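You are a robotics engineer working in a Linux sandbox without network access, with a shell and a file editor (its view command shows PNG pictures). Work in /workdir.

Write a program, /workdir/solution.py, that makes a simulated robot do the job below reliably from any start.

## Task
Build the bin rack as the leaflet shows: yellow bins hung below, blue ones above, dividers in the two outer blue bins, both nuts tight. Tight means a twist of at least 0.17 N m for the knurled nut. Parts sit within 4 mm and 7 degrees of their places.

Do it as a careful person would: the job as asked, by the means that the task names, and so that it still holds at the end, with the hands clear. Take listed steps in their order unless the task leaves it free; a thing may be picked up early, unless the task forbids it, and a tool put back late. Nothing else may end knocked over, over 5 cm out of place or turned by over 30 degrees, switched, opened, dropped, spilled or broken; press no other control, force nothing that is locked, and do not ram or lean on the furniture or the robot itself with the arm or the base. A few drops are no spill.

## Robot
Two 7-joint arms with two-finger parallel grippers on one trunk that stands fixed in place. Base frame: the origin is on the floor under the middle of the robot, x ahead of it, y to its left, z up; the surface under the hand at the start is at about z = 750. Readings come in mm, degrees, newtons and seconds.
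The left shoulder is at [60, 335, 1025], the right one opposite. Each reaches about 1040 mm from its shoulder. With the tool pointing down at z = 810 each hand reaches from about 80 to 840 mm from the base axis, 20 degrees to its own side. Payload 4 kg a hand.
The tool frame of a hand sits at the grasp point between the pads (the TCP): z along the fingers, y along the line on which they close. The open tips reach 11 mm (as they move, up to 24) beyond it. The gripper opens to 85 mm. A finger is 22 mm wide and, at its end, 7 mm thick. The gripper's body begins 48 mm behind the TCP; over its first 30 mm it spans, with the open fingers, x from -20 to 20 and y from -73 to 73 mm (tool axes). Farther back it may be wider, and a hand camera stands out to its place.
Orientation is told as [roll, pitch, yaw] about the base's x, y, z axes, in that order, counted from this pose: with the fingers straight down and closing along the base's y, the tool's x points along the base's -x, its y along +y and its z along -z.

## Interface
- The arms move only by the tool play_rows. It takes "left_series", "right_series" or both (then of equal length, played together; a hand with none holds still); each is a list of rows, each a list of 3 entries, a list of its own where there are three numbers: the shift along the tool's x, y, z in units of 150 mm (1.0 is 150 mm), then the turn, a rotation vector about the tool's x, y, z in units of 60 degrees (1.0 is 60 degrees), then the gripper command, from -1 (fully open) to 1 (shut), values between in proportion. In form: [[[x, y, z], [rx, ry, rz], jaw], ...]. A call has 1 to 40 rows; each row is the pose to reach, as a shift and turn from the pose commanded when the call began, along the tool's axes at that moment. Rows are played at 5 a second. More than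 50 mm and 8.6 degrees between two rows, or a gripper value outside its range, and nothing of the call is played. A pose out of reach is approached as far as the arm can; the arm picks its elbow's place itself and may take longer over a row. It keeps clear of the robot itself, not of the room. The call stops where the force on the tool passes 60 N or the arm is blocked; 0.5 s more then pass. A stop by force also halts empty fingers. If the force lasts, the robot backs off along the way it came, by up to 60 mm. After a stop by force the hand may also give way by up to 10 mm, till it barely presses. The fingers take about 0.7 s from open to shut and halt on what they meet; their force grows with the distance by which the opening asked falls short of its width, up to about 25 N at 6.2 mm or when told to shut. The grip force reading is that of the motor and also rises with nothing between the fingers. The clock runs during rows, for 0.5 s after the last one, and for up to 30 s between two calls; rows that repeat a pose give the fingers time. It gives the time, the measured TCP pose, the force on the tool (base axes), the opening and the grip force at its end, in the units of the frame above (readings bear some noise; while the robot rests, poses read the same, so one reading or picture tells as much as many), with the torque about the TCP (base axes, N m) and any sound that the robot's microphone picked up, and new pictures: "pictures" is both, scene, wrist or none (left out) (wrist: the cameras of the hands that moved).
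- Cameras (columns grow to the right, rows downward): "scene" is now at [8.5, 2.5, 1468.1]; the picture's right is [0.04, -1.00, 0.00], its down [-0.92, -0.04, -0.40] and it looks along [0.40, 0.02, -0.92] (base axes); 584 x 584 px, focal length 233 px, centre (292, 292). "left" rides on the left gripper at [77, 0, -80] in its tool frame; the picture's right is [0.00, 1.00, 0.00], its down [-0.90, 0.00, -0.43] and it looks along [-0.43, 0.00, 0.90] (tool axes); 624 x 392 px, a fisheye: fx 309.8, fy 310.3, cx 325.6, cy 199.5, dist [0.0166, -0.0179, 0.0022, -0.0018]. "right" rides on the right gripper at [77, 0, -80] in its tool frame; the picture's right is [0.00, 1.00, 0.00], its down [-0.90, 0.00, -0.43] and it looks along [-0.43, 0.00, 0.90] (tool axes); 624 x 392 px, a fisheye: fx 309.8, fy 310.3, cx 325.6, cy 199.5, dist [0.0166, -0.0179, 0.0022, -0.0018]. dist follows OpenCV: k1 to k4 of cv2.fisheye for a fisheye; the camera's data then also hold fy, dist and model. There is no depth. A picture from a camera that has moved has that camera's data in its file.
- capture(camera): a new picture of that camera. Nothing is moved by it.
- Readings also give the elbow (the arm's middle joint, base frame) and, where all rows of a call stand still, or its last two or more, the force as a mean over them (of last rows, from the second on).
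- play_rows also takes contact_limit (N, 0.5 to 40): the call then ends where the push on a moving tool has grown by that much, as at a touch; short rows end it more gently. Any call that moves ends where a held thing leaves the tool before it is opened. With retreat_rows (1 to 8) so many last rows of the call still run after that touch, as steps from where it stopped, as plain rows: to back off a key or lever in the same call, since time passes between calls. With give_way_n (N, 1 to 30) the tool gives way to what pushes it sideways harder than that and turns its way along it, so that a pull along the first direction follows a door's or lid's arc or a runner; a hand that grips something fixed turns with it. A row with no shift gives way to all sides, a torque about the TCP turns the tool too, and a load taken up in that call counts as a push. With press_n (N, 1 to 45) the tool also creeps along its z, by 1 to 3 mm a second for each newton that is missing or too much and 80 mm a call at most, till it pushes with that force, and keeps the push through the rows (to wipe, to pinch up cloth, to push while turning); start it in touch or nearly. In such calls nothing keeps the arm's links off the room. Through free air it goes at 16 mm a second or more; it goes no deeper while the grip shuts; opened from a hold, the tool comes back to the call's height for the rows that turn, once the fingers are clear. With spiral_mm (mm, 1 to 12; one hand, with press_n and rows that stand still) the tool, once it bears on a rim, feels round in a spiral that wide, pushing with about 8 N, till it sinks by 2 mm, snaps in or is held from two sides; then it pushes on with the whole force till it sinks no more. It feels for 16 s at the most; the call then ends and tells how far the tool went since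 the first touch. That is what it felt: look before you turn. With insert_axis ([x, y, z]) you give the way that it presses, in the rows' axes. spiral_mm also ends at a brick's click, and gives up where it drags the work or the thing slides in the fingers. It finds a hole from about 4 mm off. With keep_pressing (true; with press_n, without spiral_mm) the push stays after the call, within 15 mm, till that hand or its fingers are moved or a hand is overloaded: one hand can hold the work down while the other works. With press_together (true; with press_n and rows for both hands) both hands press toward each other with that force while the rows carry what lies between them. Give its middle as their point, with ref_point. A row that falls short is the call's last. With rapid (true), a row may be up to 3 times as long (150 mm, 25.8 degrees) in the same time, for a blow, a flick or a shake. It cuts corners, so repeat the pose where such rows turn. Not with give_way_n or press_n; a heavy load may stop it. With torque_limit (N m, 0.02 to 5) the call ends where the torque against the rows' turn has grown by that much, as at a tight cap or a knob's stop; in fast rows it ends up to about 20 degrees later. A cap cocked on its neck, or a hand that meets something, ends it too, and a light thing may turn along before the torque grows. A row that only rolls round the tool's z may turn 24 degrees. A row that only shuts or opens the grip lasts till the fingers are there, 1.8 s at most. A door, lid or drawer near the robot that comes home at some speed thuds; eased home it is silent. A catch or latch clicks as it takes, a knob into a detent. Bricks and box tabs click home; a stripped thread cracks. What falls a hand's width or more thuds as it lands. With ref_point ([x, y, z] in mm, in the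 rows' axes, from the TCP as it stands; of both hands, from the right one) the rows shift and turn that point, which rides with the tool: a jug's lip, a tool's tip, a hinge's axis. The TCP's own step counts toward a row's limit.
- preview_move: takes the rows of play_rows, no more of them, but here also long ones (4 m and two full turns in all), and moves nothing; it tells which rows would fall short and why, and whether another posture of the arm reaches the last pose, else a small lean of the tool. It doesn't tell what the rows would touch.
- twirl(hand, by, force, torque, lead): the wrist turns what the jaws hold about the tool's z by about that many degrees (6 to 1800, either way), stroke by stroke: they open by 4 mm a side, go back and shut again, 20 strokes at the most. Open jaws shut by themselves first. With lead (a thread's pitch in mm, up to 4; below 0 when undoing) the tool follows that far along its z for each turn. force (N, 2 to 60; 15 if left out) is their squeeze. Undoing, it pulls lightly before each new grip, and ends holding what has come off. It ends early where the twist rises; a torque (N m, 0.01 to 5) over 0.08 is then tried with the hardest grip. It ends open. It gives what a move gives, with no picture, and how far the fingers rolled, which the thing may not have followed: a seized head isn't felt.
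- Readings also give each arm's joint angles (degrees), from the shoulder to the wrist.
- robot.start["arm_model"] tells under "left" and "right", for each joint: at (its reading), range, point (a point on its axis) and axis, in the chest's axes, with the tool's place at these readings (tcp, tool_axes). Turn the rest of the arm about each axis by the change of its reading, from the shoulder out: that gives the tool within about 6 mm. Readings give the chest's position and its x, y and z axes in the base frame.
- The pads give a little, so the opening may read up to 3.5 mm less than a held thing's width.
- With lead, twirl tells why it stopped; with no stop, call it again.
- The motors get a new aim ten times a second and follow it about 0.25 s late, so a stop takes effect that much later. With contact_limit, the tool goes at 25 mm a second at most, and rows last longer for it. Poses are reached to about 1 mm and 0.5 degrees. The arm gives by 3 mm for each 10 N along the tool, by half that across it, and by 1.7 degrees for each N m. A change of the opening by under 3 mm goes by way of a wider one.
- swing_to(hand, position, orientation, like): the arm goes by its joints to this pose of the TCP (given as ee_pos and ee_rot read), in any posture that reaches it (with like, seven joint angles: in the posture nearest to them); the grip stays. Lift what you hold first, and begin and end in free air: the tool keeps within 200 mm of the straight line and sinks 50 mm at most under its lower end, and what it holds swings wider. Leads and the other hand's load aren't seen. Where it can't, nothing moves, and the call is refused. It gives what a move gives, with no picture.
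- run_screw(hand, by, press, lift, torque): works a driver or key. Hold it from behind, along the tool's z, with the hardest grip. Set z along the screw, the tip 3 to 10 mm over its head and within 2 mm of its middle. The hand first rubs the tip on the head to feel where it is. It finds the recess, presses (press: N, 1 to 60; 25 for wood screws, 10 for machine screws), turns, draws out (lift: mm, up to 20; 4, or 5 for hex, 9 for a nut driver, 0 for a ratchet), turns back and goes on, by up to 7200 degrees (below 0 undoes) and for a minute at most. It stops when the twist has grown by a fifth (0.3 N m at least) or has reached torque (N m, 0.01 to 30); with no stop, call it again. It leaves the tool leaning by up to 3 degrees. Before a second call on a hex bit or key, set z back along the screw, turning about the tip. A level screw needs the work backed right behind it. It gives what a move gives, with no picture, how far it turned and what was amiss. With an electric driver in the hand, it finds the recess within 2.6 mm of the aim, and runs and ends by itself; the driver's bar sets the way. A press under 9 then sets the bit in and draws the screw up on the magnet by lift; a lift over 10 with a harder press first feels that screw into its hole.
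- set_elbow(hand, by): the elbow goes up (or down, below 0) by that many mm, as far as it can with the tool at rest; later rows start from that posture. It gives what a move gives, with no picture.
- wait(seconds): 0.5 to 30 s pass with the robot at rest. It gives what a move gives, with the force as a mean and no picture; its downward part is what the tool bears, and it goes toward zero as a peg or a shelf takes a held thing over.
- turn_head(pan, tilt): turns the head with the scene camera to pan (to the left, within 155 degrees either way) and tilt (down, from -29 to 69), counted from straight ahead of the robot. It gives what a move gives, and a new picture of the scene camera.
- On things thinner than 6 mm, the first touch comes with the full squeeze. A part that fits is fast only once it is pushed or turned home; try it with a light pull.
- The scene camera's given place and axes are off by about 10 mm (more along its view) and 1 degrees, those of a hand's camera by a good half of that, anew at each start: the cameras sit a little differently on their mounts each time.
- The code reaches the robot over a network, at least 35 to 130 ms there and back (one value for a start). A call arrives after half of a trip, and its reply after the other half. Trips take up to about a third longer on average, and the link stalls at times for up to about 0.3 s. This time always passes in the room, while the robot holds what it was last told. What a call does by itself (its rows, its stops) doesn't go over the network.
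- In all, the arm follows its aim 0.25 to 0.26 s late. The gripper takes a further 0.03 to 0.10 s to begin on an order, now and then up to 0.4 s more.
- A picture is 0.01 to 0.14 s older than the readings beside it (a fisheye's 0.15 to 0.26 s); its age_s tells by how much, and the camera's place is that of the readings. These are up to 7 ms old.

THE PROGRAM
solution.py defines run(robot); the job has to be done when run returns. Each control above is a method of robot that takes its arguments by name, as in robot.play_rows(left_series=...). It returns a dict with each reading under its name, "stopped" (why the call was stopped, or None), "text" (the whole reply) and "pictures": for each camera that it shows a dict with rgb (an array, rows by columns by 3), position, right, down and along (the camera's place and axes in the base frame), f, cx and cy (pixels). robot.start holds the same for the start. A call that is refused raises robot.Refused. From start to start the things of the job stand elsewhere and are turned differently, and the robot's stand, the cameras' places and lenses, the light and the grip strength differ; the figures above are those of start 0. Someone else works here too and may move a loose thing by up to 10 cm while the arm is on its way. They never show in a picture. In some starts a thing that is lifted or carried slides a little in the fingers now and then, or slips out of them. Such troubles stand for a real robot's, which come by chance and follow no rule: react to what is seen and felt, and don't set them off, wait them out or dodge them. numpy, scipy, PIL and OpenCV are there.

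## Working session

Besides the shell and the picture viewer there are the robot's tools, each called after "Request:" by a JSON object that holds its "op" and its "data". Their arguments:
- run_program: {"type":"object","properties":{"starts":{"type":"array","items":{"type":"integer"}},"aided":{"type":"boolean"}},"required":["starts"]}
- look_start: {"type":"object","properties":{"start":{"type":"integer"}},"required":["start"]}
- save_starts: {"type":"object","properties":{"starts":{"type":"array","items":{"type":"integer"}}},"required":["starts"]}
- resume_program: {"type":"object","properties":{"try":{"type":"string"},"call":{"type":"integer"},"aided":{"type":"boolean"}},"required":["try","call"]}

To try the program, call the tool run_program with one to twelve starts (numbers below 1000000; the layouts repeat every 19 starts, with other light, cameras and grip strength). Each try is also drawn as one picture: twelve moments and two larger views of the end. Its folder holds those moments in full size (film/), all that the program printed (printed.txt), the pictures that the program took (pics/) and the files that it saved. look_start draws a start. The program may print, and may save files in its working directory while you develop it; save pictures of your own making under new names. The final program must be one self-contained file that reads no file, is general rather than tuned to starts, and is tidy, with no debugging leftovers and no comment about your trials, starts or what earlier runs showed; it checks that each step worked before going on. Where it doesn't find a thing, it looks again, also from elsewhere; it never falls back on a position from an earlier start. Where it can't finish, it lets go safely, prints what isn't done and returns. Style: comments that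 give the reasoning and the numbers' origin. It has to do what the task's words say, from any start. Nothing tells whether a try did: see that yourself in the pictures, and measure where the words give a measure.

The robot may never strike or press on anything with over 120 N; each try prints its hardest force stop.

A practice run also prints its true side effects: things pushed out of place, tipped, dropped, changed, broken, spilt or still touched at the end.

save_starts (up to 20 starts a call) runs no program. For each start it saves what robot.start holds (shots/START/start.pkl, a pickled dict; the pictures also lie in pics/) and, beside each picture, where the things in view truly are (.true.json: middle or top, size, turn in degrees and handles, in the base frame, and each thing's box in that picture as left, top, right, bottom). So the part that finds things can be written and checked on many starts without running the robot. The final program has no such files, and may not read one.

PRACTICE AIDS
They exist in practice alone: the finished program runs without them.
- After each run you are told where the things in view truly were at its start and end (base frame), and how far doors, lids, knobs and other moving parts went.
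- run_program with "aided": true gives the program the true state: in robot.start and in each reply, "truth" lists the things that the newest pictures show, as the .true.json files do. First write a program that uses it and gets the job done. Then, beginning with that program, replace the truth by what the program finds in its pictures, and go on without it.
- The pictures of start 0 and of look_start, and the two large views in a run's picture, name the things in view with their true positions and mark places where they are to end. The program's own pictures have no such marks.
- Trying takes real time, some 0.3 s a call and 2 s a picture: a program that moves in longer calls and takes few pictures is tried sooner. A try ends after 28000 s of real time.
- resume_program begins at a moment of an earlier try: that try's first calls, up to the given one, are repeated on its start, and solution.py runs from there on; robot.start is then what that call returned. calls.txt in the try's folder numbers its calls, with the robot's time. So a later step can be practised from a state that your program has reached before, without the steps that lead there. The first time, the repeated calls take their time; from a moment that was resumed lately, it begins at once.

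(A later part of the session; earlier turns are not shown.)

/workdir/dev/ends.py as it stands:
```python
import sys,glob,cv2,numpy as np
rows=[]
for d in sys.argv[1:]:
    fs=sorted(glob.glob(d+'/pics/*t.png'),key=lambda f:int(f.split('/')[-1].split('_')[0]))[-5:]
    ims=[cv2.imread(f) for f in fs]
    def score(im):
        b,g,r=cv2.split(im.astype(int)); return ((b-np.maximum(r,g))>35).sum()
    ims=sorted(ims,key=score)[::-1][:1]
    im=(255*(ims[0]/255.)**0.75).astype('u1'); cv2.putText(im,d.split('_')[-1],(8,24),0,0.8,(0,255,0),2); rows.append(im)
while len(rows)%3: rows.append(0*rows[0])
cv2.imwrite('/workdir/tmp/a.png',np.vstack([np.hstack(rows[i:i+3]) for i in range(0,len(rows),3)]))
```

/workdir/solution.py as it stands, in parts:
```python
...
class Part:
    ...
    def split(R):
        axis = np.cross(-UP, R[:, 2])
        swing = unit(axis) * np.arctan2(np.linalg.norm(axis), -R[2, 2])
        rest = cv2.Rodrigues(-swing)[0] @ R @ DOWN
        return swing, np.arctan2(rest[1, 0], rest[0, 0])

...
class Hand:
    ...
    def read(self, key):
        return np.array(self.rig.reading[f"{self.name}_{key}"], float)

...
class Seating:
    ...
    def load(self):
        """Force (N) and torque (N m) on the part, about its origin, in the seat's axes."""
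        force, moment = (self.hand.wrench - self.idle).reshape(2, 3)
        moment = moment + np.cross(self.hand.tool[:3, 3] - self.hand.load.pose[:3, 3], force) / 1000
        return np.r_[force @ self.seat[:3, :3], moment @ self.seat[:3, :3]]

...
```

View /workdir/tmp/a.png

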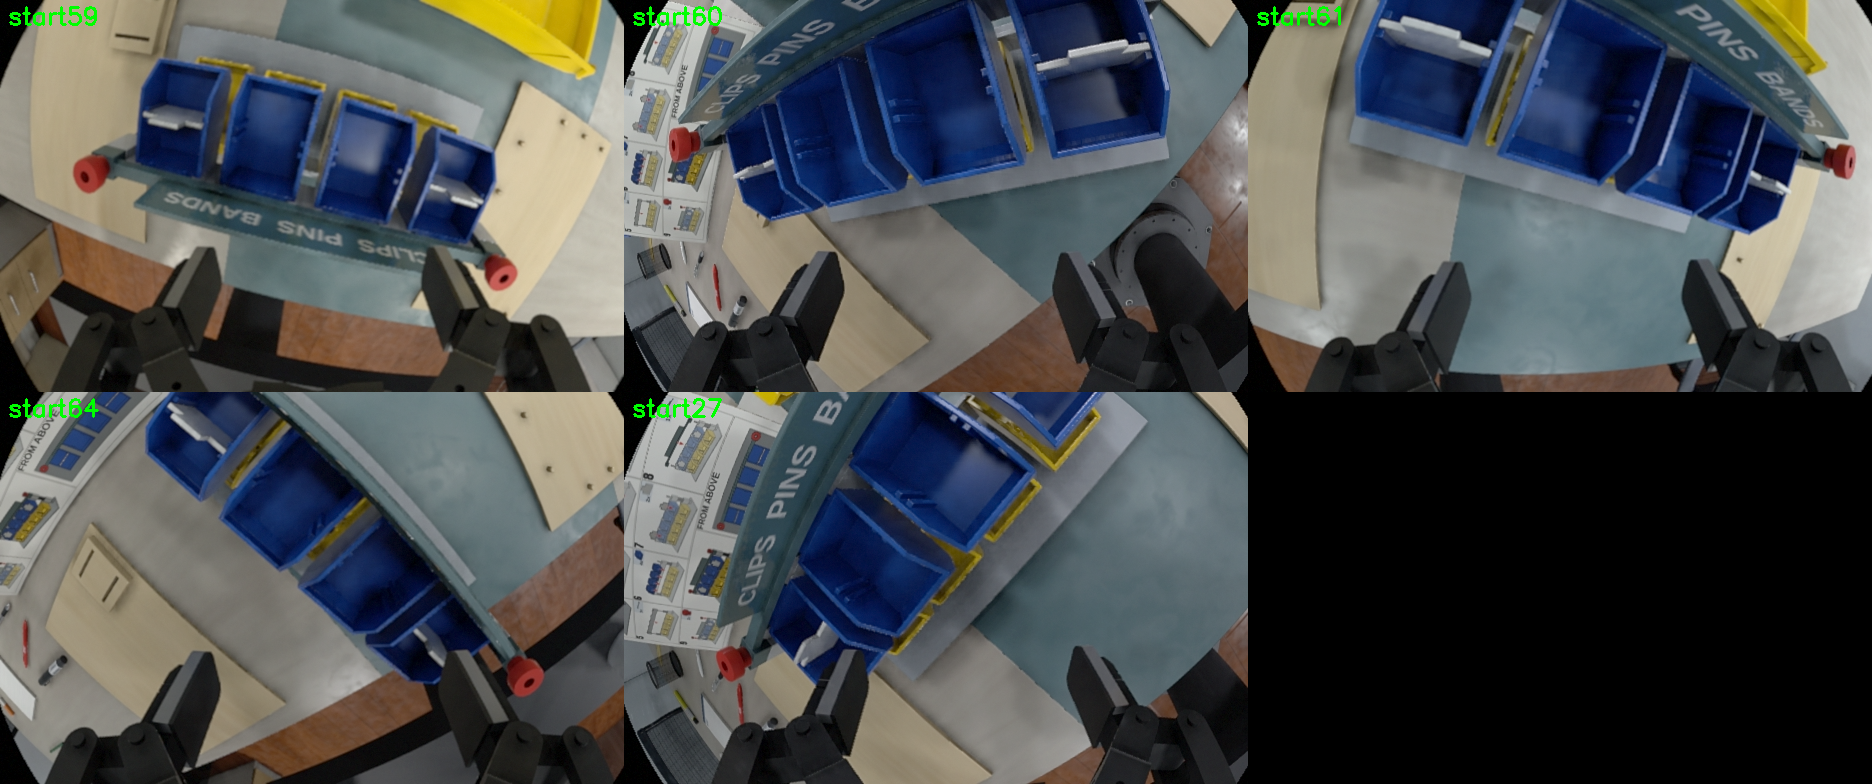

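Request:
{"op": "run_program", "data": {"starts": [67,53,73,81]}}

```text
start 67: the program ran to its end; ended at 1811 s after 680 calls; force stops 0; side effects: none; picture: runs/043_start67/film.png
truly, at the start (base frame, mm): rack foot middle [659.0, 31.0, 830.0], turned -93.0 degrees; bin rail middle [607.0, -248.0, 779.0], turned 1.0 degrees; small bin middle [476.0, 433.0, 778.0], turned -5.0 degrees; small bin middle [598.0, 339.0, 778.0], turned -89.0 degrees; small bin middle [599.0, 263.0, 778.0], turned -89.0 degrees; small bin middle [710.0, 341.0, 778.0], turned -89.0 degrees; spacer sleeve middle [524.0, 61.0, 768.0], turned -101.0 degrees; bin divider middle [694.0, 265.0, 782.0], turned -89.0 degrees; bin rail middle [609.0, -296.0, 779.0], turned 1.0 degrees; small bin middle [486.0, 337.0, 778.0], turned -89.0 degrees; small bin middle [487.0, 261.0, 778.0], turned -89.0 degrees; small bin middle [596.0, 415.0, 778.0], turned -89.0 degrees; small bin middle [708.0, 417.0, 778.0], turned -89.0 degrees; spacer sleeve middle [761.0, -113.0, 768.0], turned 169.0 degrees; bin divider middle [739.0, 265.0, 782.0], turned -89.0 degrees; header sign middle [561.0, -405.0, 780.0], turned -156.0 degrees
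truly, at the end (base frame, mm): rack foot middle [659.0, 31.0, 830.0], turned -93.0 degrees; bin rail middle [699.0, 28.0, 791.0], turned -93.0 degrees; small bin middle [669.0, 131.0, 788.0], turned -93.0 degrees; small bin middle [661.0, -4.0, 788.0], turned -93.0 degrees; small bin middle [657.0, -71.0, 788.0], turned -93.0 degrees; small bin middle [665.0, 64.0, 788.0], turned -93.0 degrees; spacer sleeve middle [708.0, 179.0, 824.0], turned -75.0 degrees; bin divider middle [666.0, 131.0, 868.0], turned 87.0 degrees; bin rail middle [699.0, 28.0, 863.0], turned -93.0 degrees; small bin middle [665.0, 65.0, 860.0], turned -93.0 degrees; small bin middle [661.0, -4.0, 860.0], turned -93.0 degrees; small bin middle [658.0, -72.0, 860.0], turned -93.0 degrees; small bin middle [669.0, 131.0, 860.0], turned -93.0 degrees; spacer sleeve middle [691.0, -121.0, 824.0], turned -16.0 degrees; bin divider middle [655.0, -71.0, 868.0], turned -93.0 degrees; header sign middle [699.0, 28.0, 904.0], turned 87.0 degrees
The rack is built and both nuts are tight.

start 53: the program ran to its end; ended at 1270 s after 433 calls; force stops 0; side effects: none; picture: runs/043_start53/film.png
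truly, at the start (base frame, mm): rack foot middle [528.0, -76.0, 830.0], turned -93.0 degrees; bin rail middle [558.0, -345.0, 779.0], turned 0.0 degrees; small bin middle [415.0, 347.0, 778.0], turned 112.0 degrees; small bin middle [572.0, 235.0, 778.0], turned -92.0 degrees; small bin middle [569.0, 159.0, 778.0], turned -92.0 degrees; small bin middle [684.0, 231.0, 778.0], turned -92.0 degrees; spacer sleeve middle [618.0, -503.0, 768.0], turned -174.0 degrees; bin divider middle [664.0, 156.0, 782.0], turned -92.0 degrees; bin rail middle [558.0, -393.0, 779.0], turned 0.0 degrees; small bin middle [460.0, 240.0, 778.0], turned -92.0 degrees; small bin middle [457.0, 164.0, 778.0], turned -92.0 degrees; small bin middle [575.0, 311.0, 778.0], turned -92.0 degrees; small bin middle [687.0, 307.0, 778.0], turned -92.0 degrees; spacer sleeve middle [384.0, -8.0, 768.0], turned 168.0 degrees; bin divider middle [709.0, 154.0, 782.0], turned -92.0 degrees; header sign middle [558.0, -441.0, 784.0], turned 0.0 degrees
truly, at the end (base frame, mm): rack foot middle [528.0, -76.0, 830.0], turned -93.0 degrees; bin rail middle [568.0, -78.0, 791.0], turned -93.0 degrees; small bin middle [527.0, -178.0, 787.0], turned -93.0 degrees; small bin middle [534.0, -43.0, 787.0], turned -93.0 degrees; small bin middle [530.0, -111.0, 787.0], turned -93.0 degrees; small bin middle [537.0, 15.0, 791.0], turned -93.0 degrees; spacer sleeve middle [550.0, 28.0, 794.0], turned 100.0 degrees; bin divider middle [664.0, 156.0, 782.0], turned -92.0 degrees; bin rail middle [558.0, -393.0, 779.0], turned 0.0 degrees; small bin middle [460.0, 240.0, 778.0], turned -92.0 degrees; small bin middle [457.0, 164.0, 778.0], turned -92.0 degrees; small bin middle [575.0, 311.0, 778.0], turned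 -92.0 degrees; small bin middle [687.0, 307.0, 778.0], turned -92.0 degrees; spacer sleeve middle [576.0, 72.0, 824.0], turned -16.0 degrees; bin divider middle [709.0, 154.0, 782.0], turned -92.0 degrees; header sign middle [558.0, -441.0, 784.0], turned 0.0 degrees
Setback: the yellow bin slipped out of the fingers.
Setback: the yellow bin is not where it was.
Setback: the sleeve slipped out of the fingers.
Setback: the sleeve slipped out of the fingers.
Setback: the grip on the sleeve reads 24.9 mm.
Setback: the grip on the sleeve reads 24.1 mm.
Setback: the grip on the sleeve reads 23.3 mm.
Setback: no hand can bring the sleeve to its place.
Setback: no hand can bring the sleeve to its place.
Setback: no hand can bring the sleeve to its place.
Setback: no hand can bring the sleeve to its place.
Not done: placing a sleeve; placing a rail; placing a blue bin; placing a blue bin; placing a blue bin; placing a blue bin; placing a divider; placing a divider; placing a sign; placing a nut; placing a nut; tightening a nut; tightening a nut.

start 73: the program ran to its end; ended at 2036 s after 767 calls; force stops 0; side effects: none; picture: runs/043_start73/film.png
truly, at the start (base frame, mm): rack foot middle [532.0, -76.0, 830.0], turned -89.0 degrees; bin rail middle [511.0, -353.0, 779.0], turned 0.0 degrees; small bin middle [368.0, 406.0, 770.0], turned 40.0 degrees; small bin middle [523.0, 226.0, 778.0], turned -92.0 degrees; small bin middle [520.0, 150.0, 778.0], turned -92.0 degrees; small bin middle [635.0, 222.0, 778.0], turned -92.0 degrees; spacer sleeve middle [662.0, -315.0, 776.0], turned -144.0 degrees; bin divider middle [615.0, 147.0, 782.0], turned -92.0 degrees; bin rail middle [511.0, -401.0, 779.0], turned 0.0 degrees; small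 bin middle [411.0, 229.0, 778.0], turned -92.0 degrees; small bin middle [408.0, 153.0, 778.0], turned -92.0 degrees; small bin middle [525.0, 301.0, 778.0], turned -92.0 degrees; small bin middle [637.0, 298.0, 778.0], turned -92.0 degrees; spacer sleeve middle [433.0, -135.0, 768.0], turned 11.0 degrees; bin divider middle [660.0, 145.0, 782.0], turned -92.0 degrees; header sign middle [462.0, -511.0, 781.0], turned 150.0 degrees
truly, at the end (base frame, mm): rack foot middle [533.0, -76.0, 830.0], turned -89.0 degrees; bin rail middle [573.0, -76.0, 863.0], turned -89.0 degrees; small bin middle [536.0, 25.0, 788.0], turned -89.0 degrees; small bin middle [538.0, -177.0, 788.0], turned -89.0 degrees; small bin middle [537.0, -110.0, 788.0], turned -89.0 degrees; small bin middle [536.0, -42.0, 788.0], turned -89.0 degrees; spacer sleeve middle [574.0, -226.0, 824.0], turned -126.0 degrees; bin divider middle [534.0, 25.0, 868.0], turned -89.0 degrees; bin rail middle [573.0, -76.0, 791.0], turned -89.0 degrees; small bin middle [536.0, 26.0, 860.0], turned -89.0 degrees; small bin middle [538.0, -178.0, 860.0], turned -89.0 degrees; small bin middle [537.0, -110.0, 860.0], turned -89.0 degrees; small bin middle [537.0, -44.0, 860.0], turned -89.0 degrees; spacer sleeve middle [571.0, 75.0, 824.0], turned -95.0 degrees; bin divider middle [535.0, -179.0, 868.0], turned 91.0 degrees; header sign middle [573.0, -77.0, 904.0], turned 91.0 degrees
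Setback: the rack is not where it was.
Setback: the blue bin slipped out of the fingers.
The rack is built and both nuts are tight.

start 81: the program ran to its end; ended at 2159 s after 774 calls; force stops 0; side effects: none; picture: runs/043_start81/film.png
truly, at the start (base frame, mm): rack foot middle [489.0, 79.0, 830.0], turned 178.0 degrees; bin rail middle [580.0, -389.0, 771.0], turned -177.0 degrees; small bin middle [346.0, 470.0, 776.0], turned 82.0 degrees; small bin middle [508.0, 340.0, 778.0], turned -90.0 degrees; small bin middle [508.0, 264.0, 778.0], turned -90.0 degrees; small bin middle [620.0, 340.0, 778.0], turned -90.0 degrees; spacer sleeve middle [377.0, -169.0, 776.0], turned 158.0 degrees; bin divider middle [603.0, 264.0, 782.0], turned -90.0 degrees; bin rail middle [508.0, -293.0, 779.0], turned 0.0 degrees; small bin middle [396.0, 340.0, 778.0], turned -90.0 degrees; small bin middle [396.0, 264.0, 778.0], turned -90.0 degrees; small bin middle [508.0, 416.0, 778.0], turned -90.0 degrees; small bin middle [620.0, 416.0, 778.0], turned -90.0 degrees; spacer sleeve middle [443.0, -258.0, 776.0], turned 39.0 degrees; bin divider middle [648.0, 264.0, 782.0], turned -90.0 degrees; header sign middle [508.0, -341.0, 784.0], turned 0.0 degrees
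truly, at the end (base frame, mm): rack foot middle [489.0, 79.0, 830.0], turned 177.0 degrees; bin rail middle [486.0, 39.0, 863.0], turned -3.0 degrees; small bin middle [589.0, 70.0, 788.0], turned 177.0 degrees; small bin middle [454.0, 76.0, 788.0], turned 177.0 degrees; small bin middle [387.0, 80.0, 788.0], turned 177.0 degrees; small bin middle [521.0, 73.0, 788.0], turned 177.0 degrees; spacer sleeve middle [337.0, 46.0, 824.0], turned 115.0 degrees; bin divider middle [386.0, 81.0, 868.0], turned 177.0 degrees; bin rail middle [486.0, 39.0, 791.0], turned 177.0 degrees; small bin middle [521.0, 73.0, 860.0], turned 177.0 degrees; small bin middle [453.0, 76.0, 860.0], turned 177.0 degrees; small bin middle [385.0, 79.0, 860.0], turned 177.0 degrees; small bin middle [590.0, 70.0, 860.0], turned 177.0 degrees; spacer sleeve middle [637.0, 32.0, 824.0], turned -157.0 degrees; bin divider middle [591.0, 73.0, 868.0], turned 177.0 degrees; header sign middle [486.0, 39.0, 904.0], turned 177.0 degrees
Setback: the sleeve slipped out of the fingers.
Setback: the sleeve slipped out of the fingers.
Setback: the blue bin slipped out of the fingers.
The rack is built and both nuts are tight.
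```

```bash
cd /workdir; cmp solution.py tmp/solution_040.py && echo same; python dev/ends.py runs/043_start{67,73,81}; cp tmp/a.png tmp/ends43.png; python - <<'EOF'
import glob,cv2,json,numpy as np
d='/workdir/runs/043_start53'
fs=sorted(glob.glob(d+'/pics/*t.json'),key=lambda f:int(f.split('/')[-1].split('_')[0]))
spot=np.array([550,28,794.]); out=[]
for k,f in enumerate(fs):
    j=json.load(open(f)); v=spot-j['position']; dist=np.linalg.norm(v)
    if v@np.array(j['along'])/dist>0.88 and dist<270: out.append((k,f,dist))
print(len(fs),[(f.split('/')[-1][:-5],int(x)) for k,f,x in out])
pick=[out[i] for i in np.linspace(max(0,len(out)-16),len(out)-1,6).astype(int)]
ims=[]
for k,f,x in pick:
    im=(255*(cv2.imread(f[:-5]+'.png')/255.)**0.75).astype('u1'); cv2.putText(im,f.split('/')[-1][:-5],(8,24),0,0.8,(0,255,0),2); ims.append(im)
cv2.imwrite('/workdir/tmp/fail53.png',np.vstack([np.hstack(ims[:3]),np.hstack(ims[3:])]))
EOF
```

```text
same
144 [('081_right', 240), ('120_left', 149), ('123_left', 137), ('142_left', 182), ('152_left', 198), ('154_left', 188), ('175_left', 221), ('192_left', 260), ('304_right', 168), ('354_left', 256), ('370_right', 186), ('372_right', 153), ('376_right', 186), ('384_left', 231), ('388_left', 211), ('396_right', 191), ('397_right', 157), ('401_right', 191), ('405_left', 235), ('409_left', 231), ('414_left', 211), ('421_right', 191), ('423_right', 160), ('427_right', 193), ('431_left', 235), ('435_left', 206), ('439_left', 211), ('449_left', 234), ('453_left', 209), ('459_left', 234), ('463_left', 234), ('467_left', 210), ('473_left', 233), ('477_left', 206), ('481_left', 210)]
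```

View /workdir/tmp/ends43.png

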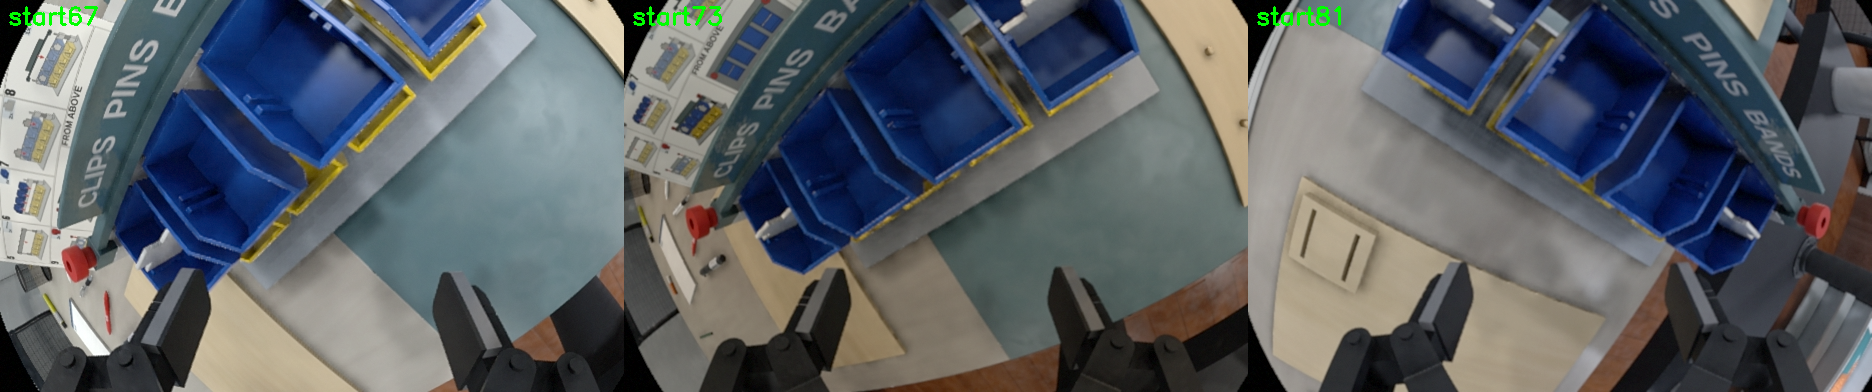

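View /workdir/tmp/fail53.png

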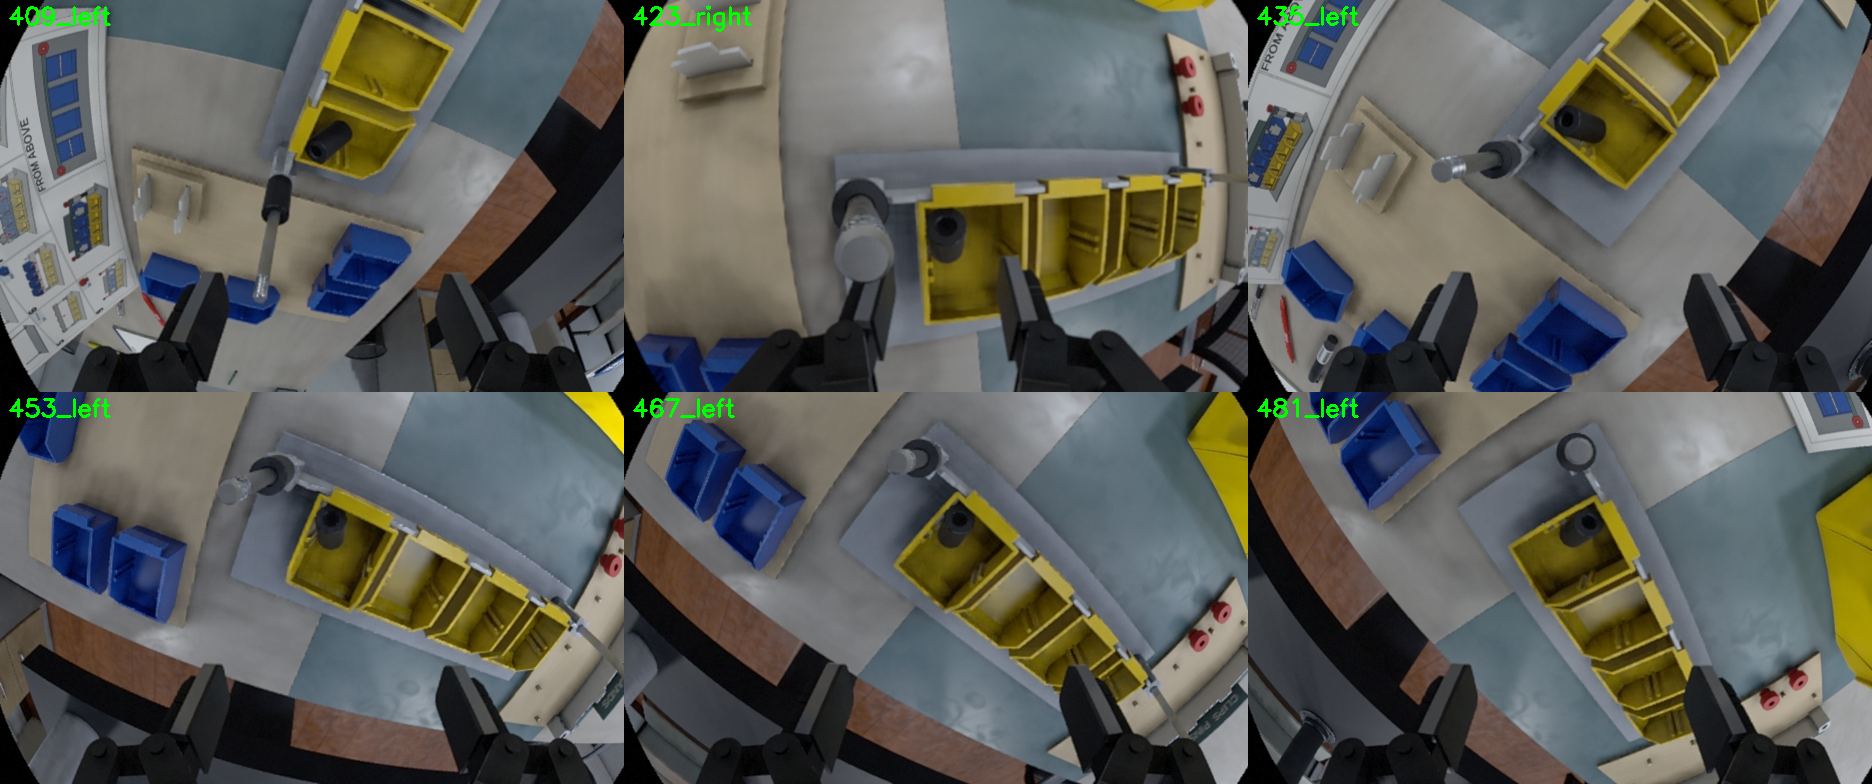

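```bash
cd /workdir && cmp solution.py tmp/solution_040.py && echo "same as tested build" && python -c "import ast;ast.parse(open('solution.py').read());print('parses')" && wc -l solution.py && grep -nE "open\(|np\.load|imread|pickle|imwrite|truth" solution.py | head; grep -niE "start [0-9]+|trial|earlier run|debug" solution.py | head; sed -n 1,40p solution.py
```

```text
same as tested build
parses
2843 solution.py
917:        trial = nudged(mount, np.r_[0, 0, 0, angles], np.array([0.0, 0.0, 15.0]))
919:            view.set_mount(trial)
920:        return trial
"""Builds the bin rack of the leaflet with two arms.

Both hand cameras first tour the table, which calibrates them and finds the kit by fitting edge
models.  Then, in the leaflet's order, each part is taken (and if need be passed to the other
hand), measured in the fingers, felt down into its seat and checked in a picture; at last the nuts
are run down to a measured twist.  Whenever a check fails, the hands back off, look again and the
step is planned anew.
"""
import collections
import copy
import functools
import itertools

import cv2
import numpy as np
from scipy import ndimage
from scipy.optimize import least_squares, linear_sum_assignment
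from scipy.spatial import ConvexHull
from scipy.spatial.transform import Rotation

# ----------------------------------------------------------------------------
# Poses: 4 x 4 matrices in the base frame, mm and degrees
# ----------------------------------------------------------------------------
TABLE_Z = 750.0
X, Y, Z = np.eye(3)
UP = Z


def pose(position=(0, 0, 0), rotation=None):
    T = np.eye(4)
    T[:3, 3] = position
    if rotation is not None:
        T[:3, :3] = rotation
    return T


def turn(x=0.0, y=0.0, z=0.0):
    """The rotation matrix of a rotation vector in degrees."""
    return cv2.Rodrigues(np.radians(np.array([x, y, z], float)))[0]
```

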